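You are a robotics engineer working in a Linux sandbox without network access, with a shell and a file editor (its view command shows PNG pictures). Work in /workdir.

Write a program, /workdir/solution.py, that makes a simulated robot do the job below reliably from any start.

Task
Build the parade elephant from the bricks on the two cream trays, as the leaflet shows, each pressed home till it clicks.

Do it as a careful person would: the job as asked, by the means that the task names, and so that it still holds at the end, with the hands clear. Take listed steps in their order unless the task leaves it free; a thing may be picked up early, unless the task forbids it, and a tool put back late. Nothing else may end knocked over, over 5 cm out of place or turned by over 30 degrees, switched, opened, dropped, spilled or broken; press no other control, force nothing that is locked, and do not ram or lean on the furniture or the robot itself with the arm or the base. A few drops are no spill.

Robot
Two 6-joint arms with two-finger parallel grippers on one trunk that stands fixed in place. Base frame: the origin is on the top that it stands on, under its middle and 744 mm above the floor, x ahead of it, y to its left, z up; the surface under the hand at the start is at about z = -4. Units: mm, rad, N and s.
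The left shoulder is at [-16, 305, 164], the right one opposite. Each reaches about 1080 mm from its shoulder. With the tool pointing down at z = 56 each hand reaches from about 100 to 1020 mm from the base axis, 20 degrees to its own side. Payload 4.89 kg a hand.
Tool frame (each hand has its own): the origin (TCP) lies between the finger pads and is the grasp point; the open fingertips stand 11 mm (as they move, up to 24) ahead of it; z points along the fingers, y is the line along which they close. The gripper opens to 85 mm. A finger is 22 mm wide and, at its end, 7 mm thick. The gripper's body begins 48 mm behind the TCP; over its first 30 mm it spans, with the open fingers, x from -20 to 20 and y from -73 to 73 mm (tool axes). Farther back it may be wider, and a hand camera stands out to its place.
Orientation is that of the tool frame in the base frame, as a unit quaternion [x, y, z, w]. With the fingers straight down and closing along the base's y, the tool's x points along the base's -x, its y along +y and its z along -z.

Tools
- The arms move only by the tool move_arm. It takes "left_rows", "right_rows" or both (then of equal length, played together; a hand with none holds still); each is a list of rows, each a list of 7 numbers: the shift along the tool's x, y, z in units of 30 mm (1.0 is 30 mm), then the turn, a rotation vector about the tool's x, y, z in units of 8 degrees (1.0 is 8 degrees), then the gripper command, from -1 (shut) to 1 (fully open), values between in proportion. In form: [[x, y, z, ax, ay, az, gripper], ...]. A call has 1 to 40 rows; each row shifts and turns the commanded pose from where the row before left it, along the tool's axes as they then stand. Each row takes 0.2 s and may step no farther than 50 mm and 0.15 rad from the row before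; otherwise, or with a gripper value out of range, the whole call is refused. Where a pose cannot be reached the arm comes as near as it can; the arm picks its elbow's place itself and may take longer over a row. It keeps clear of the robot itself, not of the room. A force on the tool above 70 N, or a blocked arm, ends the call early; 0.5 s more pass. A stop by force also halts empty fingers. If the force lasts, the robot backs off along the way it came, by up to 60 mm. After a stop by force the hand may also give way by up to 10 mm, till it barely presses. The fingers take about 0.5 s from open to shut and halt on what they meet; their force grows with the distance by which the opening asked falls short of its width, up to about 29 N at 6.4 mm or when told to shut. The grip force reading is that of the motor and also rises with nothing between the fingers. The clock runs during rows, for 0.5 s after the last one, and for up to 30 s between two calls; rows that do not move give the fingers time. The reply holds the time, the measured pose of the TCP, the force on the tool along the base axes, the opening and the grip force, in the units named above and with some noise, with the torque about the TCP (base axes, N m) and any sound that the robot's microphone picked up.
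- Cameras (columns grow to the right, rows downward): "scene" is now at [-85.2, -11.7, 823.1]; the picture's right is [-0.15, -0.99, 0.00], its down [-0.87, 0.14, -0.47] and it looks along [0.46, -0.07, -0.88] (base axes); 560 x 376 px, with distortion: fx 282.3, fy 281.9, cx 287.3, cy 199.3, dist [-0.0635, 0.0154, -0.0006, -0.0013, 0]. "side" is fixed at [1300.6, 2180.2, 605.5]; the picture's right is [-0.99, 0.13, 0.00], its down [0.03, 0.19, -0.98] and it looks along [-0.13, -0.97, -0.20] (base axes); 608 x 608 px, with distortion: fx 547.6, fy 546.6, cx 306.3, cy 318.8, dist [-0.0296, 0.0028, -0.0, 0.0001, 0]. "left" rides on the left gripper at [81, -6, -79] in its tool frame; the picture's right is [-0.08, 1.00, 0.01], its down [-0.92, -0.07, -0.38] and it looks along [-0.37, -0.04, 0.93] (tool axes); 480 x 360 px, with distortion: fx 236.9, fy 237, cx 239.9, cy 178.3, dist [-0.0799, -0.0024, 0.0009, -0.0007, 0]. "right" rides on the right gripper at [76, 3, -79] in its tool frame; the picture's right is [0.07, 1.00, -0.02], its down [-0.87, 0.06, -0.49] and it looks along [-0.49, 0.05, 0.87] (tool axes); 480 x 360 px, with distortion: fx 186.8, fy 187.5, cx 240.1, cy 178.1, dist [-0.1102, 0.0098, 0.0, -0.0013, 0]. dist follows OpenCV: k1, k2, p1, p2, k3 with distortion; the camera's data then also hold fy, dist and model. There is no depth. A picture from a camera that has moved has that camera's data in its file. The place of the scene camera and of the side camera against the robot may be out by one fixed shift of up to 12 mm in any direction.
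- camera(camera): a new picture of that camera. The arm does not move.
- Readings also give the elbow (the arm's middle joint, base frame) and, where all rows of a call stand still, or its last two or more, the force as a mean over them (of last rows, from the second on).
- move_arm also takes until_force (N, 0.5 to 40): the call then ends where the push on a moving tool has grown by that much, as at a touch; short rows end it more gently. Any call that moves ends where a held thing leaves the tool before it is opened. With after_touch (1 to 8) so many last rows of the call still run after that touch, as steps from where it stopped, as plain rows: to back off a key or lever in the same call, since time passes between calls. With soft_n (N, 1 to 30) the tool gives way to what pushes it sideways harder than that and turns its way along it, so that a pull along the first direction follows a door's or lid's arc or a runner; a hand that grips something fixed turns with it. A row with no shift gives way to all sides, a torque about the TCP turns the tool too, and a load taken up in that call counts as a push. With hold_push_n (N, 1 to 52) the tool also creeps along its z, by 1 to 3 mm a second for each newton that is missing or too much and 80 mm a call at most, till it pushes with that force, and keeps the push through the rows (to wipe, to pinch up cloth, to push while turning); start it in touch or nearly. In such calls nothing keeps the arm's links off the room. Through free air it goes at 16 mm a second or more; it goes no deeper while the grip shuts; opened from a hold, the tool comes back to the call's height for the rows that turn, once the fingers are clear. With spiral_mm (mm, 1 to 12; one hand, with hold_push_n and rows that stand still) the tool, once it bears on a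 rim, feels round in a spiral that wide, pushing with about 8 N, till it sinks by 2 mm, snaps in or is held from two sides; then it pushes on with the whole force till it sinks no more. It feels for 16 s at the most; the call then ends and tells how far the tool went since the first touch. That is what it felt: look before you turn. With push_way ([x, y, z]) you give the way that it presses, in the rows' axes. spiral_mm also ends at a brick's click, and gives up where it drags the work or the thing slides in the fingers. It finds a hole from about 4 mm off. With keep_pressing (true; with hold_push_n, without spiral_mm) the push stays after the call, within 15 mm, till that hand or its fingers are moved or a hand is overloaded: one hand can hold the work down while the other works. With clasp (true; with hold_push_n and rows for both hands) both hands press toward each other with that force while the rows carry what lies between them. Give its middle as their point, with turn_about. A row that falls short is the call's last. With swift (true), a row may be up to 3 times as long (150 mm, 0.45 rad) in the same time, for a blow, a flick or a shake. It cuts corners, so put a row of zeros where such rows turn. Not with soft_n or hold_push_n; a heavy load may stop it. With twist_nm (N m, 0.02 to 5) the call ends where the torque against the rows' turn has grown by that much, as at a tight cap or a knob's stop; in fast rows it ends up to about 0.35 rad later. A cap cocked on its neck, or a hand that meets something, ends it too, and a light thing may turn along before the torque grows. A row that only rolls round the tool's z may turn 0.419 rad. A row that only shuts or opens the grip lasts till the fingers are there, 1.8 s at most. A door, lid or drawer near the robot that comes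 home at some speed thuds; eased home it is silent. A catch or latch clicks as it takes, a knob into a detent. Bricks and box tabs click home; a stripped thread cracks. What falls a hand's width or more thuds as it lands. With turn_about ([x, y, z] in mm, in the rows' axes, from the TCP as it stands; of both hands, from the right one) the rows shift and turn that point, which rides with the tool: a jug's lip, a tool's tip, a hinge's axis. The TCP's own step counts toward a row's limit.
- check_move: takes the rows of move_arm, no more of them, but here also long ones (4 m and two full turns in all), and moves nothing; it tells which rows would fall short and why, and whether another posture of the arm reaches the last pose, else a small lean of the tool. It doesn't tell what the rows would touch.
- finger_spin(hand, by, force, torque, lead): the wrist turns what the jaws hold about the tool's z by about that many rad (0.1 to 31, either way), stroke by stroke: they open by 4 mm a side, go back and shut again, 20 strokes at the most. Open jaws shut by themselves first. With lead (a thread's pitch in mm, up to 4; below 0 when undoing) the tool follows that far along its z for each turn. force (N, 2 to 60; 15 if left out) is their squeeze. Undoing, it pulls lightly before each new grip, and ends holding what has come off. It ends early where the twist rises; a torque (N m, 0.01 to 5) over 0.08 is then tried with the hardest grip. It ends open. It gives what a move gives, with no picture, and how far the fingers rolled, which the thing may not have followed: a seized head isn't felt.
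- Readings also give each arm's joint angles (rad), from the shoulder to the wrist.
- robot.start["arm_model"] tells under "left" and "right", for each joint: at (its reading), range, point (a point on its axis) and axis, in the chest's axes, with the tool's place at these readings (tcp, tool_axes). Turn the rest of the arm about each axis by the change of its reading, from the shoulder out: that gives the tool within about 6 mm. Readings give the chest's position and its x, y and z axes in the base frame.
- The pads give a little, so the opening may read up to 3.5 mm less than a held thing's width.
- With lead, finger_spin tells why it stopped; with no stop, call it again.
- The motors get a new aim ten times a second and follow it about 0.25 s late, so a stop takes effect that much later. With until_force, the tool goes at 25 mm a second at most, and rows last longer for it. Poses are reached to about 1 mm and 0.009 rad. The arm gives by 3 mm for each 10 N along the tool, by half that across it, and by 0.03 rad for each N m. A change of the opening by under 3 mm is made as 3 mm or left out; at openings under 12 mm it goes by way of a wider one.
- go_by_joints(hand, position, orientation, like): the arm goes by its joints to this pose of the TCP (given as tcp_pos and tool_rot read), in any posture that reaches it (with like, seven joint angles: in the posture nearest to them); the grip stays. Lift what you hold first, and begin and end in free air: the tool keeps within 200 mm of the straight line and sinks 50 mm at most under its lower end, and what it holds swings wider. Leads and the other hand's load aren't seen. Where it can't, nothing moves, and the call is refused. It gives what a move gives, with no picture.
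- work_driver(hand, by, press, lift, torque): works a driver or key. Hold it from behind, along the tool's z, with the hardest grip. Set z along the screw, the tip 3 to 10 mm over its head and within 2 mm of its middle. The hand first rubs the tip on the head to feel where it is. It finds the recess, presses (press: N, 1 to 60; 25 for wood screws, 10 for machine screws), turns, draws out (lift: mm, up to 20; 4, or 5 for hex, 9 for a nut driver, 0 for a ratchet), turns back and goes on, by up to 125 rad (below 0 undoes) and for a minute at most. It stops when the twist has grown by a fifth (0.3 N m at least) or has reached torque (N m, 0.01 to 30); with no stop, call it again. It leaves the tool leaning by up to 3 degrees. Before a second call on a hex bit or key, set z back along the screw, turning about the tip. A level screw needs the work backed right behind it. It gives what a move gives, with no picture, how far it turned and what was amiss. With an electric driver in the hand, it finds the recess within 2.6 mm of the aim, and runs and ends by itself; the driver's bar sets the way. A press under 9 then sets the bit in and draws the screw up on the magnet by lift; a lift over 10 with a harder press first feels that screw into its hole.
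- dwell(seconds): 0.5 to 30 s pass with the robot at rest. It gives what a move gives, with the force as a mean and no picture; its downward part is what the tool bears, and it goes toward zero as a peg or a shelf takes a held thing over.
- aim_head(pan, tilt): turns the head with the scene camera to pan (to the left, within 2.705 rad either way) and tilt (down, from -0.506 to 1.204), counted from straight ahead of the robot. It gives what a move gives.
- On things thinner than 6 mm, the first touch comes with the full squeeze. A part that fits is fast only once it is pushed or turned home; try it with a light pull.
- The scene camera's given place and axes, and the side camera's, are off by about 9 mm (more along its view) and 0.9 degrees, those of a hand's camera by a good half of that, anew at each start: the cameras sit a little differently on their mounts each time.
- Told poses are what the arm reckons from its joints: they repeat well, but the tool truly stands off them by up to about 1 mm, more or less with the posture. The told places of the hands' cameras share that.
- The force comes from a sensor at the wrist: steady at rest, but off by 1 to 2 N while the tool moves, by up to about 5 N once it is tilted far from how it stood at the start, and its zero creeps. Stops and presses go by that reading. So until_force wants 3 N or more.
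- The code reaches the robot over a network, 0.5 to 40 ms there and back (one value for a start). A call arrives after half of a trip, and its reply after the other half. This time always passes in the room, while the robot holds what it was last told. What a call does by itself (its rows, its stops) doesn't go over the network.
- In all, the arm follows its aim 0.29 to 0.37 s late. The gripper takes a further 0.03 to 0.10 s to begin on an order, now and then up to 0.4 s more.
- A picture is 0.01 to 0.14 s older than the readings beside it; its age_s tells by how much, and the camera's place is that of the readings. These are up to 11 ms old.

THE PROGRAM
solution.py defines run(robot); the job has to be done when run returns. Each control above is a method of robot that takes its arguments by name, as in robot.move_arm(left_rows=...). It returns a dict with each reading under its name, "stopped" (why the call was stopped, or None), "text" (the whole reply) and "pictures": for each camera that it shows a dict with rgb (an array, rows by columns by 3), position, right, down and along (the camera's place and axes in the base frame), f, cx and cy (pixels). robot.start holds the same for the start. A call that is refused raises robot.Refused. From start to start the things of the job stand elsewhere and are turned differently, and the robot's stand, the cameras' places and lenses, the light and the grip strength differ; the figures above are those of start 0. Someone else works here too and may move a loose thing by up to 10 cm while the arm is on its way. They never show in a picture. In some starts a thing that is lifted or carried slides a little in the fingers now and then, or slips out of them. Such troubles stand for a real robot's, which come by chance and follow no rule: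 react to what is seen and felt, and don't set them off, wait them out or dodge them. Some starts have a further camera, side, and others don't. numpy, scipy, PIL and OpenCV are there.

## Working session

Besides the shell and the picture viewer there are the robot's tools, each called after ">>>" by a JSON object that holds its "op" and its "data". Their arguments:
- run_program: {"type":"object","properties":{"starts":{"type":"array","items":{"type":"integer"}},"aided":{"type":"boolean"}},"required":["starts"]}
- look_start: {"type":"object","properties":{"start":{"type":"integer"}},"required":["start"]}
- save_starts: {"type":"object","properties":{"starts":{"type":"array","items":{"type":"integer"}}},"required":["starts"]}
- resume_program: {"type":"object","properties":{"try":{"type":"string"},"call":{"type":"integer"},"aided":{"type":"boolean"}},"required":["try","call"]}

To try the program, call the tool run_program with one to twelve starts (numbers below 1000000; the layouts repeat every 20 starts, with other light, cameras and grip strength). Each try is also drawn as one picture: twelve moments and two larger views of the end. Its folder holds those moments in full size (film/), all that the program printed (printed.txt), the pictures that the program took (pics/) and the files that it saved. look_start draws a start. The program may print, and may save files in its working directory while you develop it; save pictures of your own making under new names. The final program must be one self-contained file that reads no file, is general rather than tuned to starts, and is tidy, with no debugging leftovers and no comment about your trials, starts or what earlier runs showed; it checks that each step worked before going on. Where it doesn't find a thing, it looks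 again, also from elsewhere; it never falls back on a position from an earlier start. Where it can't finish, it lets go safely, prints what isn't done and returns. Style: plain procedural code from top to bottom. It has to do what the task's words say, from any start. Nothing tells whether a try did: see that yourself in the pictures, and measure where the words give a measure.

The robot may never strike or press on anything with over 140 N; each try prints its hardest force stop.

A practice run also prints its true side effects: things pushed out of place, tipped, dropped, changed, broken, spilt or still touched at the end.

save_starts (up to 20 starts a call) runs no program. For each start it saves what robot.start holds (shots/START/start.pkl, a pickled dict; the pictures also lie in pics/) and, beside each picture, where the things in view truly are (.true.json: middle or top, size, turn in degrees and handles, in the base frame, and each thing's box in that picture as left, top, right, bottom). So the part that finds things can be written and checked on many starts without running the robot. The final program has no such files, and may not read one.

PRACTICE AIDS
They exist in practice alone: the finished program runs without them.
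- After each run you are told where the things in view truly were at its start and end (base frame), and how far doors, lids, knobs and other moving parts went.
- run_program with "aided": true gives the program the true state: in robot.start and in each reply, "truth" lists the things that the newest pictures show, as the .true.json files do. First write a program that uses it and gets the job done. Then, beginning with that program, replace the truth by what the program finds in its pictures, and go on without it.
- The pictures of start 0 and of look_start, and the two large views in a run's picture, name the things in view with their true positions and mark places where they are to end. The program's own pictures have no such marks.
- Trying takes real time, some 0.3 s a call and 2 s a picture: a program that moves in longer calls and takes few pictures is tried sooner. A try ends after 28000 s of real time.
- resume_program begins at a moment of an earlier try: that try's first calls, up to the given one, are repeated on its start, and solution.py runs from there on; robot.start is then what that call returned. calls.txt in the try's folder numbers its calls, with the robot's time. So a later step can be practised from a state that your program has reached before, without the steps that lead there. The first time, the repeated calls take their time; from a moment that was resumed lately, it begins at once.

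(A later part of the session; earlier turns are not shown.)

```bash
cd /workdir/dev; cat p1_model.py
```

```text
"""Builds the leaflet's parade elephant on the green plate.

The hand cameras are calibrated on the plate.  Parts are found, and measured in the fingers,
by fitting drawings of their known shapes to the pictures.  Units: mm, degrees, N.
"""
import functools
import itertools

import cv2
import numpy as np
from scipy.optimize import least_squares
from scipy.spatial import ConvexHull
from scipy.spatial.transform import Rotation

# ---------------------------------------------------------------- the kit and the leaflet

PITCH, BRICK, THIN = 16.0, 19.2, 6.4
STUD_HEIGHT, STUD_RADIUS, HOLE_RADIUS = 4.5, 4.3, 3.1
WALL, TUBE, SLOPE_LIP = 2.8, (4.2, 6.3), 6.4
TRAY_FLOOR, TRAY_RIM = 4.0, 13.0

# kind: colour, studs along x, studs along y, height, whether it slopes down toward +x
KINDS = {
    'base': ('green', 10, 6, 6.0, False),
    'grey 2x2': ('grey', 2, 2, BRICK, False),
    'grey 2x4': ('grey', 4, 2, BRICK, False),
    'grey 2x6': ('grey', 6, 2, BRICK, False),
    'grey slope': ('grey', 2, 2, BRICK, True),
    'pink slope': ('pink', 2, 2, BRICK, True),
    'red 2x4': ('red', 4, 2, BRICK, False),
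    'yellow 2x2': ('yellow', 2, 2, BRICK, False),
    'red plate': ('red', 2, 2, THIN, False),
    'orange plate': ('orange', 4, 2, THIN, False),
}

# leaflet step, kind, middle in studs from the plate's middle, layer, turn on the plate
LEAFLET = [
    (2, 'grey 2x2', -3, 0, 0, 0), (2, 'grey 2x2', 1, 0, 0, 0), (2, 'grey 2x2', 4, 0, 0, 0),
    (3, 'grey 2x2', -3, 0, 1, 0), (3, 'grey 2x2', 1, 0, 1, 0), (3, 'grey 2x2', 4, 0, 1, 0),
    (4, 'grey 2x2', 4, 0, 2, 0), (4, 'grey 2x6', -1, 0, 2, 0),
    (5, 'red 2x4', -1, 0, 3, 90),
    (6, 'grey 2x4', 3, 0, 3, 0), (6, 'grey slope', -3, 0, 3, 180),
    (7, 'pink slope', 2, -1, 4, -90), (7, 'pink slope', 2, 1, 4, 90),
    (8, 'yellow 2x2', -1, 0, 4, 0), (8, 'grey slope', 4, 0, 4, 0),
    (9, 'orange plate', -1, 0, 5, 90), (9, 'red plate', 2, 0, 5, 0),
]
EAR, BLANKET = 'pink slope', 'red 2x4'

# ---------------------------------------------------------------- geometry


def frame(position=(0, 0, 0), turn=(0, 0, 0)):
    """4x4 pose from a position and a rotation vector."""
    pose = np.eye(4)
    pose[:3, :3] = cv2.Rodrigues(np.radians(np.array(turn, float)))[0]
    pose[:3, 3] = position
    return pose


def turn_of(pose):
    return Rotation.from_matrix(pose[:3, :3]).as_rotvec(degrees=True)


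def yaw_of(pose):
    return np.degrees(np.arctan2(pose[1, 0], pose[0, 0]))


def wrap(angle, period=360.0):
    return (angle + period / 2) % period - period / 2


def apply(pose, points):
    return np.asarray(points, float) @ pose[:3, :3].T + pose[:3, 3]


inv, norm = np.linalg.inv, np.linalg.norm


def box(xs, ys, zs):
    return np.stack(np.meshgrid(xs, ys, zs, indexing='ij'), -1).reshape(-1, 3).astype(float)


def planes_of(corners):
    return np.unique(ConvexHull(corners).equations.round(6) + 0.0, axis=0)


@functools.cache
def shape(kind):
    """Corners, face planes and stud feet of a part; its origin is the middle of its underside."""
    _, nx, ny, height, sloped = KINDS[kind]
    a, b = nx * PITCH / 2 - 0.1, ny * PITCH / 2 - 0.1
    corners = box((-a, a), (-b, b), (0, height))
    studs = box((np.arange(nx) - (nx - 1) / 2) * PITCH, (np.arange(ny) - (ny - 1) / 2) * PITCH, [height])
    if sloped:
        corners = np.vstack([box([-a], (-b, b), (0, height)), box([0], (-b, b), [height]),
                             box([a], (-b, b), (0, SLOPE_LIP))])
        studs = studs[studs[:, 0] < 0]
    return corners, planes_of(corners), studs


def with_studs(kind):
    """Corners of the hull round a part and its studs."""
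    corners, _, studs = shape(kind)
    low, high = studs[0] - STUD_RADIUS, studs[-1] + STUD_RADIUS
    return np.vstack([corners, box((low[0], high[0]), (low[1], high[1]), [studs[0, 2] + STUD_HEIGHT])])


def middle_of(kind, pose):
    return apply(pose, shape(kind)[0].mean(0))


def symmetry(kind):
    """The least turn about the vertical that leaves the part the same."""
    _, nx, ny, _, sloped = KINDS[kind]
    return 360 if sloped else 90 if nx == ny else 180


@functools.cache
def resting_poses(kind):
    """The poses in which a part can lie still on a floor, with its middle over the origin."""
    corners, poses = with_studs(kind), []
    for plane in planes_of(corners):
        pose = frame(turn=Rotation.align_vectors([(0, 0, -1)], [plane[:3]])[0].as_rotvec(degrees=True))
        pose[:3, 3] = (*-middle_of(kind, pose)[:2], -plane[3])
        foot = apply(pose, corners)[apply(pose, corners)[:, 2] < 0.01, :2]
        if ConvexHull(foot).equations[:, 2].max() < -3.5 and (symmetry(kind) == 360 or plane[:2].min() >= 0):
            poses.append(pose)
    return poses


CAMERA_BOX, WRIST_BOX = box((30, 105), (-25, 25), (-115, -65)), box((-60, 60), (-60, 60), (-300, -130))


def tip_ahead(opening):
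    """How far the fingertips stand ahead of the TCP."""
    return np.sqrt(57.1 ** 2 - (opening / 2 - 4.9) ** 2) - 32.9


def gripper_solids(opening):
    """Corners of the convex pieces of the gripper, in the tool frame."""
    y, tip = opening / 2, tip_ahead(opening)
    finger = np.vstack([box((-11, 11), (y, y + 7.5), [tip]), box((-11, 11), (y, y + 15), (tip - 20, tip - 38))])
    links = np.vstack([box((-19.5, 19.5), (y + 1, y + 31), [tip - 38]), box((-20, 20), (4, 73), [-78])])
    body = np.vstack([box((-20, 20), (-40, 40), [-48]), box((-40, 40), (-45, 45), [-80])])
    return [finger, finger * (1, -1, 1), links, links * (1, -1, 1), body]


def cast(planes, origin, rays):
    """Distance along each ray to a convex solid (inf where it misses), and the face met."""
    slope = rays @ planes[:, :3].T.astype(np.float32)
    slope[slope == 0] = 1e-9
    reach = -(planes[:, :3] @ origin + planes[:, 3]).astype(np.float32) / slope
    entries = np.where(slope < 0, reach, -np.inf)
    near, far = entries.max(-1), np.where(slope > 0, reach, np.inf).min(-1)
    return np.where((near < far) & (near > 0), near, np.inf), entries.argmax(-1)


# ---------------------------------------------------------------- drawing parts and fitting them to pictures

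SHADES, FINE, FIELD = 14, 3, 1.55
ALIKE = 0.62
FLAT, LEVEL, FREE = (50, 50, 0, 0, 0, 50), (50, 50, 50, 1, 1, 50), (50, 50, 50, 50, 50, 50)


def project(view, points):
    p = apply(inv(view['pose']), points)
    depth = np.maximum(p[..., 2], 0.2 * np.hypot(p[..., 0], p[..., 1]) + 1e-6)
    x, y = p[..., 0] / depth, p[..., 1] / depth
    fx, fy, cx, cy, k1, k2, p1, p2, k3 = view['lens']
    r2 = np.minimum(x * x + y * y, FIELD ** 2)
    radial = 1 + r2 * (k1 + r2 * (k2 + r2 * k3))
    return np.stack([fx * (x * radial + 2 * p1 * x * y + p2 * (r2 + 2 * x * x)) + cx,
                     fy * (y * radial + 2 * p2 * x * y + p1 * (r2 + 2 * y * y)) + cy], -1)


@functools.cache
def pixel_rays(lens, rows, columns):
    fx, fy, cx, cy = lens[:4]
    grid = np.dstack(np.meshgrid(np.arange(columns), np.arange(rows))).astype(float).reshape(-1, 1, 2)
    flat = cv2.undistortPointsIter(grid, np.array([[fx, 0, cx], [0, fy, cy], [0, 0, 1]]), np.array(lens[4:]),
                                   None, None, (cv2.TERM_CRITERIA_COUNT, 40, 0))
    return np.dstack([flat.reshape(rows, columns, 2), np.ones((rows, columns))]).astype(np.float32)


def grow(mask, pixels):
    disc = cv2.getStructuringElement(cv2.MORPH_ELLIPSE, (2 * pixels + 1, 2 * pixels + 1))
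    return cv2.dilate(mask.astype(np.uint8), disc) > 0


def smooth(image, sigma):
    return cv2.GaussianBlur(image.astype(np.float32), (0, 0), sigma).reshape(image.shape)


def make_view(picture, tool, opening, correction, blur):
    """A hand camera's picture with its corrected pose and the pixels that the gripper leaves free."""
    told = frame(picture['position'])
    told[:3, :3] = Rotation.from_matrix(np.array([picture[k] for k in ('right', 'down', 'along')]).T).as_matrix()
    lens = (picture['f'], picture.get('fy', picture['f']), picture['cx'], picture['cy'], *picture.get('dist', [0] * 5))
    rgb = np.asarray(picture['rgb'], np.float32)
    rays = pixel_rays(lens, *rgb.shape[:2])
    mount = inv(tool) @ told @ correction
    coarse = rays[::2, ::2] @ mount[:3, :3].T.astype(np.float32)
    hidden = np.any([np.isfinite(cast(planes_of(solid), mount[:3, 3], coarse)[0])
                     for solid in gripper_solids(opening)], 0)
    hidden = cv2.resize(hidden.astype(np.uint8), rgb.shape[1::-1], interpolation=cv2.INTER_NEAREST)
    free = ~grow(hidden, 3) & (norm(rays[..., :2], axis=-1) < FIELD)
    return {'rgb': rgb, 'rays': rays, 'lens': lens, 'told': told, 'pose': told @ correction,
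            'tool': tool, 'free': free, 'blur': blur}


def window(view, parts, margin):
    """The rows and columns of the picture that hold these parts, or None."""
    pixels = np.vstack([project(view, apply(pose, shape(kind)[0] + (0, 0, lift)))
                        for kind, pose in parts for lift in (0, STUD_HEIGHT)])
    low = np.maximum(np.floor(pixels.min(0)) - margin, 0).astype(int)
    high = np.minimum(np.ceil(pixels.max(0)) + margin + 1, view['rgb'].shape[1::-1]).astype(int)
    return (slice(low[1], high[1]), slice(low[0], high[0])) if (high - low).min() > 2 else None


def cast_part(kind, origin, rays):
    """Distance and shade number (face, stud ring, hole, stud wall) for rays given in the part's frame."""
    _, planes, studs = shape(kind)
    depth, shade = cast(planes, origin, rays)
    if origin[2] < 0:
        under = np.isfinite(depth) & (shade == planes[:, 2].argmin())
        inward = shape(kind)[0].max(0)[:2] - np.abs(origin[:2] + rays[under, :2] * depth[under, None])
        from_tube = norm(inward - np.maximum(np.round(inward / PITCH), 1) * PITCH, axis=-1)
        shade[under] = np.where((inward.min(-1) > WALL) & ((from_tube < TUBE[0]) | (from_tube > TUBE[1])), 9, shade[under])
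    foot = studs[0, 2]
    rise = np.where(np.abs(rays[..., 2]) < 1e-4, -1e-4, rays[..., 2])
    to_top, to_foot = (foot + STUD_HEIGHT - origin[2]) / rise, (foot - origin[2]) / rise
    flat = rays[..., :2]
    middle = origin[:2] + flat * ((to_top + to_foot) / 2)[..., None]
    stud = np.clip(np.round((middle - studs[0, :2]) / PITCH) * PITCH + studs[0, :2], studs[0, :2], studs[-1, :2])
    start = origin[:2] - stud
    a, b = (flat ** 2).sum(-1) + 1e-9, (flat * start).sum(-1)
    square = b * b - a * ((start ** 2).sum(-1) - STUD_RADIUS ** 2)
    root = np.sqrt(np.maximum(square, 0))
    near = np.maximum((-b - root) / a, np.minimum(to_top, to_foot))
    met = (square > 0) & (near < np.minimum((-b + root) / a, np.maximum(to_top, to_foot))) & (near < depth) & (near > 0)
    entry = start[met] + flat[met] * near[met, None]
    floor = norm(start[met] + flat[met] * to_foot[met, None], axis=-1) < HOLE_RADIUS
    top = np.where(norm(entry, axis=-1) > HOLE_RADIUS, 7, 8 + floor)
    shade[met] = np.where(near[met] == to_top[met], top, 10 + (entry[:, 0] > 0) + 2 * (entry[:, 1] > 0))
    depth[met] = near[met]
    return depth, shade


def draw(view, parts, area, fine=FINE):
    """Label picture (0 is background) and depth of the parts in an area, with fine x fine samples a pixel."""
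    rays = cv2.resize(view['rays'][area], None, fx=fine, fy=fine, interpolation=cv2.INTER_LINEAR)
    labels, depth = np.zeros(rays.shape[:2], int), np.full(rays.shape[:2], np.inf, np.float32)
    for number, (kind, pose) in enumerate(parts):
        own = window(view, [(kind, pose)], 5 if kind == 'base' else 2)
        if own is None:
            continue
        own = tuple(slice(max(o.start - w.start, 0) * fine, max(o.stop - w.start, 0) * fine) for o, w in zip(own, area))
        if labels[own].size:
            camera = (inv(pose) @ view['pose']).astype(np.float32)
            distance, shade = cast_part(kind, camera[:3, 3], rays[own] @ camera[:3, :3].T)
            front = distance < depth[own]
            depth[own][front] = distance[front]
            labels[own][front] = 1 + number * SHADES + shade[front]
    return labels, depth


def paint(view, parts, area):
    """The parts drawn in the shades that suit the picture best: drawing, cover and depth."""
    labels, depth = draw(view, parts, area)
    seen, free = view['rgb'][area], view['free'][area]
    rows, columns = free.shape
    present = np.bincount(labels.ravel()) > 0
    present[0] = True
    count = present.sum()
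    pixel = np.arange(rows * columns).reshape(rows, columns).repeat(FINE, 0).repeat(FINE, 1)
    share = np.bincount((pixel * count + (np.cumsum(present) - 1)[labels]).ravel(), minlength=rows * columns * count)
    share = smooth(share.reshape(rows, columns, count), view['blur']) / FINE ** 2
    cover = 1 - share[..., 0]
    outside = ((cover < 0.02) & free)[..., None]
    behind = ((smooth(seen * outside, 1.5) + 1e-3 * smooth(seen * outside, 5))
              / (smooth(outside, 1.5) + 1e-3 * smooth(outside, 5) + 1e-12))
    drawing = behind * share[..., :1]
    used = free & (cover > 0.02)
    basis, wanted = share[used][:, 1:].astype(float), (seen - drawing)[used]
    if used.any():
        mean = wanted.sum(0) / basis.sum()
        shades = np.linalg.solve(basis.T @ basis + 0.3 * np.eye(count - 1), basis.T @ wanted + 0.3 * mean)
        drawing = drawing + share[..., 1:] @ shades.astype(np.float32)
    depth = cv2.erode(np.minimum(depth[FINE // 2::FINE, FINE // 2::FINE], 1e4), np.ones((5, 5), np.uint8))
    return drawing, cover, depth


def nearby(values, mask):
    """The local mean of values that are given for the pixels of a mask."""
    image = np.zeros(mask.shape, np.float32)
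    image[mask] = values
    return smooth(image, 2.0)[mask] / smooth(mask, 2.0)[mask]


def mismatch(view, parts, pivot):
    """Normal equations for a small move of the parts (shift and turn in the pivot's axes), and how alike they look."""
    area = window(view, parts, 7)
    if area is None:
        return np.zeros((6, 6)), np.zeros(6), 0.0
    drawing, cover, depth = paint(view, parts, area)
    used = view['free'][area] & (depth < 1e4)
    if used.sum() < 30:
        return np.zeros((6, 6)), np.zeros(6), 0.0
    points = apply(inv(pivot) @ view['pose'], view['rays'][area][used] * depth[used, None])
    pixels = project(view, apply(pivot, points))
    by_row, by_column = np.gradient(drawing, axis=(0, 1))
    stack = np.zeros(drawing.shape + (8,), np.float32)
    for axis, step in enumerate(np.eye(6) * 0.01):
        flow = (project(view, apply(pivot @ frame(step[:3], step[3:]), points)) - pixels) / 0.01
        stack[used, :, axis] = -by_column[used] * flow[:, :1] - by_row[used] * flow[:, 1:]
    stack[used, :, 6], stack[used, :, 7] = view['rgb'][area][used], drawing[used]
    stack = stack.reshape(*used.shape, 24)
    detail = (stack[used] - smooth(stack, 2.0)[used] / smooth(used, 2.0)[used, None]).reshape(-1, 3, 8)
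    detail -= 0.5 * detail.mean(1, keepdims=True)
    change, seen, drawn = detail[..., :6], detail[..., 6], detail[..., 7]
    error, contrast = (nearby((values ** 2).sum(1), used) for values in (seen - drawn, seen))
    weighted = (change / (error + np.median(error) / 2 + 1)[:, None, None]).reshape(-1, 6).astype(float)
    even = 1 / (contrast + np.median(contrast) / 2 + 1e-3)[:, None]
    likeness = (even * seen * drawn).sum() / np.sqrt((even * seen ** 2).sum() * (even * drawn ** 2).sum() + 1e-6)
    return weighted.T @ change.reshape(-1, 6), weighted.T @ (seen - drawn).ravel(), likeness


def shrunk(view, factor):
    """The view at a lower resolution."""
    if factor == 1:
        return view
    rgb, rays, free = (cv2.resize(view[key].astype(np.float32), None, fx=1 / factor, fy=1 / factor, interpolation=cv2.INTER_AREA)
                       for key in ('rgb', 'rays', 'free'))
    fx, fy, cx, cy, *distortion = view['lens']
    lens = (fx / factor, fy / factor, (cx + 0.5) / factor - 0.5, (cy + 0.5) / factor - 0.5, *distortion)
    return dict(view, rgb=smooth(rgb, 0.7), rays=rays, free=free > 0.9, lens=lens, blur=0.8)


def without(view, parts):
    """The view less the pixels that these parts cover."""
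    area, free = window(view, parts, 6) if parts else None, view['free'].copy()
    if area:
        free[area] &= ~grow(draw(view, parts, area, 1)[0] > 0, 2)
    return dict(view, free=free)


def studs_in_view(view, parts):
    """For each stud of the parts, whether it lies in the free part of the picture."""
    pixels = np.vstack([project(view, apply(pose, shape(kind)[2])) for kind, pose in parts])
    return cv2.remap(view['free'].astype(np.uint8), pixels[None].astype(np.float32), None, cv2.INTER_NEAREST) > 0


def placed(pose, parts):
    return [(kind, pose @ place) for kind, place in parts]


def alone(kind):
    return [(kind, np.eye(4))]


def fit(views, parts, pose, leeway=FLAT, scales=(1,), rounds=8):
    """Moves a rigid group of parts, given in the frame pose, till it matches the views, from coarse to fine.

    leeway says how far each shift and turn may be expected to go.  Gives the pose and the likeness (1 at best).
    """
    stiffness = np.diag(1 / np.maximum(leeway, 1e-4) ** 2)
    moved = np.zeros(6)
    for scale in scales:
        scaled = [shrunk(view, scale) for view in views]
        for _ in range(rounds):
            normals, pulls, likenesses = zip(*[mismatch(view, placed(pose, parts), pose) for view in scaled])
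            step = np.linalg.solve(sum(normals) + stiffness, sum(pulls) - stiffness @ moved)
            step /= max(1.0, np.abs(step).max() / (3 * scale))
            pose, moved = pose @ frame(step[:3], step[3:]), moved + step
            if np.abs(step).max() < 0.04 * scale ** 2:
                break
    studs = [studs_in_view(view, placed(pose, parts)) for view in views]
    weights = [min(1.0, max(seen.mean() / 0.4, seen.sum() / 20)) for seen in studs]
    return pose, np.dot(weights, likenesses) / max(1.0, sum(weights))
```

```bash
cd /workdir/dev; cat p2_find.py p3_move.py
```

```text
# ---------------------------------------------------------------- finding things on a map seen from above

CELL = 2.0
GRID = np.dstack(np.meshgrid(np.arange(-60, 700, CELL), np.arange(-700, 700, CELL), indexing='ij'))


def top_view(views, level):
    """The views blended into a map at this height, in log colours, and where the map is known."""
    points = np.dstack([GRID, np.full(GRID.shape[:2], level)])
    total, weights = 0.0, 1e-12
    for view in views:
        pixels = project(view, points).astype(np.float32)
        nearness = (300 / norm(points - view['pose'][:3, 3], axis=-1)) ** 6
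        weight = cv2.remap(view['free'].astype(np.float32), pixels, None, cv2.INTER_NEAREST) * nearness
        total = total + cv2.remap(view['rgb'], pixels, None, cv2.INTER_LINEAR) * weight[..., None]
        weights = weights + weight
    return np.log(total / weights[..., None] + 5).astype(np.float32), weights > 1e-3


def best_rectangles(evidence, length, width, count, odds=0.0):
    """Where the map shows filled rectangles of this size best, as (score, middle, yaw); odds add to the score."""
    reach = np.ceil(np.hypot(length, width) / 2 / CELL) + 8
    x, y = np.mgrid[-reach:reach + 1, -reach:reach + 1] * CELL
    best, yaws = np.full(evidence.shape, -np.inf), np.zeros(evidence.shape)
    for yaw in range(0, 90 if length == width else 180, 5):
        c, s = np.cos(np.radians(yaw)), np.sin(np.radians(yaw))
        outside = np.maximum(np.abs(c * x + s * y) - length / 2, np.abs(c * y - s * x) - width / 2)
        pattern = np.clip(0.7 - outside / 2, -0.8, 1) * (outside < 10)
        score = cv2.filter2D(evidence.astype(np.float32), -1, pattern / pattern[pattern > 0].sum())
        yaws[score > best] = yaw
        best = np.maximum(best, score)
    found, best = [], best + odds
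    for _ in range(count):
        cell = np.unravel_index(best.argmax(), best.shape)
        found.append((best[cell], GRID[cell], yaws[cell]))
        best[norm(GRID - GRID[cell], axis=-1) < 26] = -np.inf
    return found


def find_tray(colours, known, side):
    """Pose and width of the tray on this side of the robot: four bright lines round a square."""
    light = colours.mean(-1)
    ridge = np.clip(light - smooth(light, 2), -0.08, 0.08) * ~grow(~known, 6) * (side * GRID[..., 1] > -100)
    best = {'score': -np.inf}
    for yaw in np.arange(-45, 45, 0.7):
        pose = frame((320, side * 280, 0), (0, 0, yaw))
        cells = apply(pose, np.dstack([*np.mgrid[-190:190, -190:190] * CELL, np.zeros((380, 380))]))
        turned = cv2.remap(ridge, ((cells[..., 1::-1] - GRID[0, 0, ::-1]) / CELL).astype(np.float32), None, cv2.INTER_LINEAR)
        lines = cv2.blur(turned, (111, 1)), cv2.blur(turned, (1, 111))
        for width in range(128, 150):
            sides = np.array([np.roll(lines[axis], shift, axis) for axis in (0, 1) for shift in (width // 2, -width // 2)])
            score = sides.min(0) + sides.mean(0)
            if score.max() > best['score']:
                middle = cells[np.unravel_index(score.argmax(), score.shape)]
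                middle = frame(middle, (0, 0, yaw)) @ frame(np.array([1, 1, 0]) * (width % 2) * CELL / 2)
                best = {'score': score.max(), 'pose': middle, 'width': width * CELL}
    return best


def find_plate(views, parts, level, leeway=FLAT):
    """Pose and likeness of the green plate with these parts on it, wherever it is; they may hide a side of it."""
    colours, known = top_view(views, level + 6)
    red, green, blue = np.moveaxis(smooth(colours, 1), -1, 0)
    evidence = np.where(known, (green > red + 0.25) & (green > blue + 0.15), 0.1)
    _, spot, yaw = best_rectangles(evidence, 10 * PITCH, 6 * PITCH, 1)[0]
    best = None, -np.inf
    for hidden in (0, PITCH, -PITCH, 2 * PITCH, -2 * PITCH)[:len(parts)]:
        for flip in (0, 180)[:len(parts)]:
            guess = frame((*spot, level), (0, 0, yaw)) @ frame((0, hidden, 0), (0, 0, flip))
            best = max(best, fit(views, parts, guess, leeway, (4, 2, 1)), key=lambda result: result[1])
        if best[1] > ALIKE:
            break
    return best


def tray_depth(tray, points):
    """How far points lie inside the tray's rim."""
    local = (np.asarray(points)[..., :2] - tray['pose'][:2, 3]) @ tray['pose'][:2, :2]
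    return tray['width'] / 2 - np.abs(local).max(-1)


def floor_at(scene, spot):
    """The height of what a loose part would lie on at this spot."""
    levels = [0.0] + [TRAY_FLOOR for tray in scene['trays'].values() if tray_depth(tray, spot) > 0]
    for kind, place in scene['built']:
        if (np.abs(apply(inv(scene['plate'] @ place), (*spot, 0))) < shape(kind)[0].max(0))[:2].all():
            levels.append(place[2, 3] + KINDS[kind][3] + STUD_HEIGHT)
    return scene['table'] + max(levels)


def cream_of(colours):
    """The tray's colour in this light from the map cells on it, also where the camera is overexposed."""
    usual, unclipped = np.median(colours, 0), colours[colours.max(1) < np.log(225)]
    if usual.max() < np.log(238) or len(unclipped) < 100:
        return usual
    tint = np.median(unclipped[unclipped.min(1) >= np.percentile(unclipped.min(1), 70)], 0)
    return tint + (usual - tint).max()


def colour_evidence(colours, cream):
    """For each brick colour, how surely (0 to 1) each place has it; cream is the tray's colour in this light."""
    change = smooth(colours, 0.6) - cream
    red, blue, light = change[..., 0] - change[..., 1], change[..., 2] - change[..., 1], change.mean(-1)
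    hue = (1 - np.exp(blue)) / np.maximum(np.exp(red) - np.exp(blue), 0.01)
    margins = {
        'grey': [blue - red - 0.3 * light - 0.2, 0.13 - red, red + 0.35, light + 1.7, np.log(235) - colours.max(-1)],
        'pink': [red - 0.15, blue - 0.1, blue - 0.4 * red, light + 0.7],
        'red': [red - 0.5, 0.15 - hue, 0.4 * red - blue],
        'orange': [red - 0.35, hue - 0.12, 0.5 - hue],
        'yellow': [-blue - 0.6, hue - 0.43, red - 0.1],
    }
    return {colour: np.clip(0.5 + np.min(margin, 0) / 0.12, 0, 1) for colour, margin in margins.items()}


def look_alikes(kind):
    return [other for other in KINDS if KINDS[other][:3] == KINDS[kind][:3]]


def edge_field(image):
    """The direction of the edges in a picture, as doubled angles, whatever their contrast."""
    by_row, by_column = np.gradient(smooth(image, 0.9), axis=(0, 1))
    doubled, strength = ((by_column + 1j * by_row) ** 2).sum(-1), (by_column ** 2 + by_row ** 2).sum(-1)
    doubled /= strength + smooth(strength, 2) + 3 * np.median(strength) + 1e-3
    return smooth(np.dstack([doubled.real, doubled.imag]), 0.6)


def match_edges(view, edges, kind, pose, reach):
    """Slides a part's drawn edges over the picture, up to so many mm.  Gives the best score and its pose."""
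    area = window(view, [(kind, pose)], 4)
    if area is None:
        return 0.0, pose
    labels = draw(view, [(kind, pose)], area, 1)[0]
    drawn = edge_field(labels[..., None] == np.unique(labels))
    shifts = box(*[np.arange(-reach, reach, 0.7)] * 2, [0])
    middle = middle_of(kind, pose)
    columns, rows = np.round(project(view, middle + shifts) - project(view, middle)).astype(int).T
    border = max(np.abs(rows).max(), np.abs(columns).max())
    around = cv2.copyMakeBorder(edges, *[border] * 4, cv2.BORDER_CONSTANT)[tuple(slice(s.start, s.stop + 2 * border) for s in area)]
    scores = cv2.matchTemplate(around, drawn, cv2.TM_CCORR)[rows + border, columns + border] / (norm(drawn) + 1e-6)
    return scores.max(), frame(shifts[scores.argmax()]) @ pose


def identify(views, kinds, spot, reach=18):
    """Which of these kinds lies near this spot of the floor, and how.

    One view finds a part that stands upright; two find it on whatever face it lies and however it leans.
    """
    guesses = []
    for view in views:
        edges = edge_field(view['rgb']) * view['free'][..., None]
        matches = [(*match_edges(view, edges, kind, frame(spot, (0, 0, yaw)) @ rest, reach), kind)
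                   for kind in kinds for rest in resting_poses(kind) if len(views) > 1 or rest[2, 2] > 0.99
                   for yaw in range(0, symmetry(kind) if abs(rest[2, 2]) > 0.99 else 360, 20 // KINDS[kind][1])]
        guesses += sorted(matches, key=lambda match: -match[0])[:4 * len(views)]
    found = []
    for _, pose, kind in guesses:
        pivot = frame(middle_of(kind, pose))
        for leeway, doubt in [(FLAT, 0.0), (FREE, 0.04)][:len(views)]:
            moved = fit(views, [(kind, inv(pivot) @ pose)], pivot, leeway, (1, 1))[0] @ inv(pivot) @ pose
            likeness = np.mean([fit([view], alone(kind), moved, [0.2] * 6)[1] for view in views])
            found.append({'kind': kind, 'pose': moved, 'likeness': likeness - doubt})
    return max(found, key=lambda part: part['likeness'])


def cells_near(points, margin):
    """The map cells within a margin of the points' outline."""
    edges = ConvexHull(np.asarray(points)[:, :2]).equations
    return (GRID @ edges[:, :2].T + edges[:, 2]).max(-1) < margin


def corners_of(part):
    return apply(part['pose'], shape(part['kind'])[0])


def find_parts(scene, evidence, odds, wanted):
    """The likeliest places of the wanted parts, by colour and size; the large ones are sought first."""
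    parts, left = [], np.ones(GRID.shape[:2])
    for kind in sorted({look_alikes(kind)[0] for kind in wanted}, key=lambda kind: (-KINDS[kind][1], kind)):
        colour, nx, ny = KINDS[kind][:3]
        count = sum(other in look_alikes(kind) for other in wanted)
        for score, spot, yaw in best_rectangles(evidence[colour] * left, nx * PITCH + 2, ny * PITCH + 2, count, odds):
            if score > 0.1:
                parts.append({'kind': kind, 'pose': frame((*spot, floor_at(scene, spot)), (0, 0, yaw)), 'likeness': 0.0, 'tries': 0})
                left[cells_near(corners_of(parts[-1]), 4)] = 0
                odds = odds - cells_near(corners_of(parts[-1]), 12) * 0.3
    return parts

# ---------------------------------------------------------------- moving an arm

DOWN = np.diag([-1.0, 1, -1, 1])
OPEN, ON_STUDS = 85.0, 12.5
WRIST_RANGE = 172.0
ARM_FOOT, POST = 100.0, 52.0
MAST_FOOT = [box((-40, 40), (-40, 40), (0, 60)), box((-110, 80), (-25, 25), (95, 110))]


def hand_pose(position, yaw, tilt=0.0):
    """Fingers down; at yaw 0 the camera is on the robot's side; tilt leans the wrist away from the camera."""
    return frame(position, (0, 0, yaw)) @ frame(turn=(0, tilt, 0)) @ DOWN


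def heading(tool):
    return np.degrees(np.arctan2(-tool[0, 1], tool[1, 1]))


def raised(pose, by):
    return frame((0, 0, by)) @ pose


def listen(arm, reply):
    """Counts the clicks of parts that go home, less the pops of those that spring loose again."""
    sounds = str(reply.get('heard'))
    arm['clicks'] += sounds.count('click') - sounds.count('pop')


def note(arm, reply):
    name = arm['name']
    arm['tool'] = frame(reply[name + '_tcp_pos'], Rotation.from_quat(reply[name + '_tool_rot']).as_rotvec(degrees=True))
    arm['width'], arm['force'] = reply[name + '_grip_width'], np.array(reply[name + '_contact_force'])
    listen(arm, reply)


def make_arm(robot, name):
    shoulder = np.array(robot.start['arm_model'][name]['point'][0][:2])
    arm = {'robot': robot, 'name': name, 'base': shoulder, 'side': np.sign(shoulder[1]), 'clicks': 0,
           'correction': np.eye(4), 'blur': 0.8, 'opening': OPEN, 'load': None}
    note(arm, robot.start)
    arm['aim'] = arm['tool']
    return arm


def rows_through(arm, poses, step, angle):
    rows, start = [], arm['aim']
    for goal in poses:
        shift, turn = goal[:3, 3] - start[:3, 3], turn_of(inv(start) @ goal)
        count = max(1, int(np.ceil(max(norm(shift) / step, norm(turn) / angle))))
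        for i in range(count):
            axes = (start @ frame(turn=turn * i / count))[:3, :3]
            rows.append(np.r_[axes.T @ shift / count / 30, turn / count / 8, arm['opening'] / 42.5 - 1].tolist())
        start = goal
    return rows


def move(arm, poses, step=45.0, rest=2, **options):
    """Moves through the poses and rests for some rows.  Tells whether the call ran to its end."""
    start = arm['aim']
    rows = rows_through(arm, list(poses) + list(poses[-1:]) * rest, step, 8.0)
    for first in range(0, len(rows), 40):
        reply = arm['robot'].move_arm(**{arm['name'] + '_rows': rows[first:first + 40]}, **options)
        note(arm, reply)
        if reply['stopped']:
            arm['aim'] = arm['tool']
            if 'until_force' in options:
                way = (poses[-1] - start)[:3, 3] / norm((poses[-1] - start)[:3, 3])
                arm['aim'] = frame(way * (way @ (arm['tool'] - start)[:3, 3])) @ start
            return False
    arm['aim'] = poses[-1]
    return True


def set_grip(arm, opening):
    arm['opening'] = opening
    move(arm, [arm['aim']], rest=0)


def in_reach(arm, poses):
    try:
        text = arm['robot'].check_move(**{arm['name'] + '_rows': rows_through(arm, poses, 150.0, 45.0)})['text']
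    except arm['robot'].Refused:
        return False
    return 'fall short' not in text


def wrist_angle(arm, tool):
    """The bearing of the arm, and how far the wrist is rolled from it, at a tool pose."""
    x, y = apply(tool, (0, 0, -140))[:2] - arm['base']
    bearing = np.degrees(np.arctan2(y, x) + arm['side'] * np.arcsin(min(1.0, 127 / np.hypot(x, y))))
    return bearing, wrap(heading(tool) - bearing)


def in_the_open(arm, pose):
    """The pose shifted to where the hand can turn clear of the robot."""
    spot = np.array([max(pose[0, 3], 240), pose[1, 3]]) - arm['base']
    spot = arm['base'] + spot * max(1.0, 330 / norm(spot))
    return frame((*(spot - pose[:2, 3]), 0)) @ pose


def across(arm, start, goal):
    """Poses from start to goal that roll the wrist the way its range allows."""
    yaws = [sum(wrist_angle(arm, pose)) for pose in (start, goal)]
    leans = [frame(turn=(0, 0, -yaw)) @ frame(turn=turn_of(pose)) for yaw, pose in zip(yaws, (start, goal))]
    shares = np.linspace(0, 1, int(abs(yaws[1] - yaws[0]) / 40) + 2)[1:]
    return [frame(start[:3, 3] * (1 - t) + goal[:3, 3] * t, (0, 0, yaws[0] * (1 - t) + yaws[1] * t))
            @ leans[0] @ frame(turn=turn_of(inv(leans[0]) @ leans[1]) * t) for t in shares]


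def route(arm, goal, height, then=()):
    """A way up to a safe height, across and down to the goal, or None if it or what follows is out of reach."""
    if min(arm['aim'][0, 3], goal[0, 3]) < MAST_FOOT[1][:, 0].max() + 60:
        height = max(height, MAST_FOOT[1][:, 2].max() + 50)
    up, over = (raised(pose, max(0.0, height - pose[2, 3])) for pose in (arm['aim'], goal))
    out, back = in_the_open(arm, up), in_the_open(arm, over)
    for way in ([up, *across(arm, up, over), goal], [up, out, *across(arm, out, back), over, goal]):
        if in_reach(arm, way + list(then)):
            return way
    return None


def follow(arm, way, step=45.0):
    """A move through free air.  Tells whether the hand arrived."""
    if way is None:
        return False
    move(arm, way, min(step, 25) if arm['load'] else step)
    miss = inv(arm['aim']) @ arm['tool']
    share = 0.3 if norm(miss[:3, 3]) < 1.5 and norm(turn_of(miss)) < 0.8 else 1.0
    arm['aim'] = arm['aim'] @ frame(miss[:3, 3] * share, turn_of(miss) * share)
    miss = inv(way[-1]) @ arm['tool']
    return norm(miss[:3, 3]) < 5 and norm(turn_of(miss)) < 2


def back_off(arm, goal):
    """Leaves a contact slowly; goes on if the call ends early as the fingers come free."""
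    return any(follow(arm, [goal], 15) for _ in range(3))


def press(arm, depth, force, step=1.0):
    """Goes down till the push has grown by this force.  Tells whether it did."""
    return not move(arm, [raised(arm['aim'], -depth)], max(step, depth / 39), 0, until_force=force)


def look(arm):
    reply = arm['robot'].camera(camera=arm['name'])
    listen(arm, reply)
    return make_view(reply['pictures'][arm['name']], arm['tool'], min(arm['width'], OPEN), arm['correction'], arm['blur'])
```

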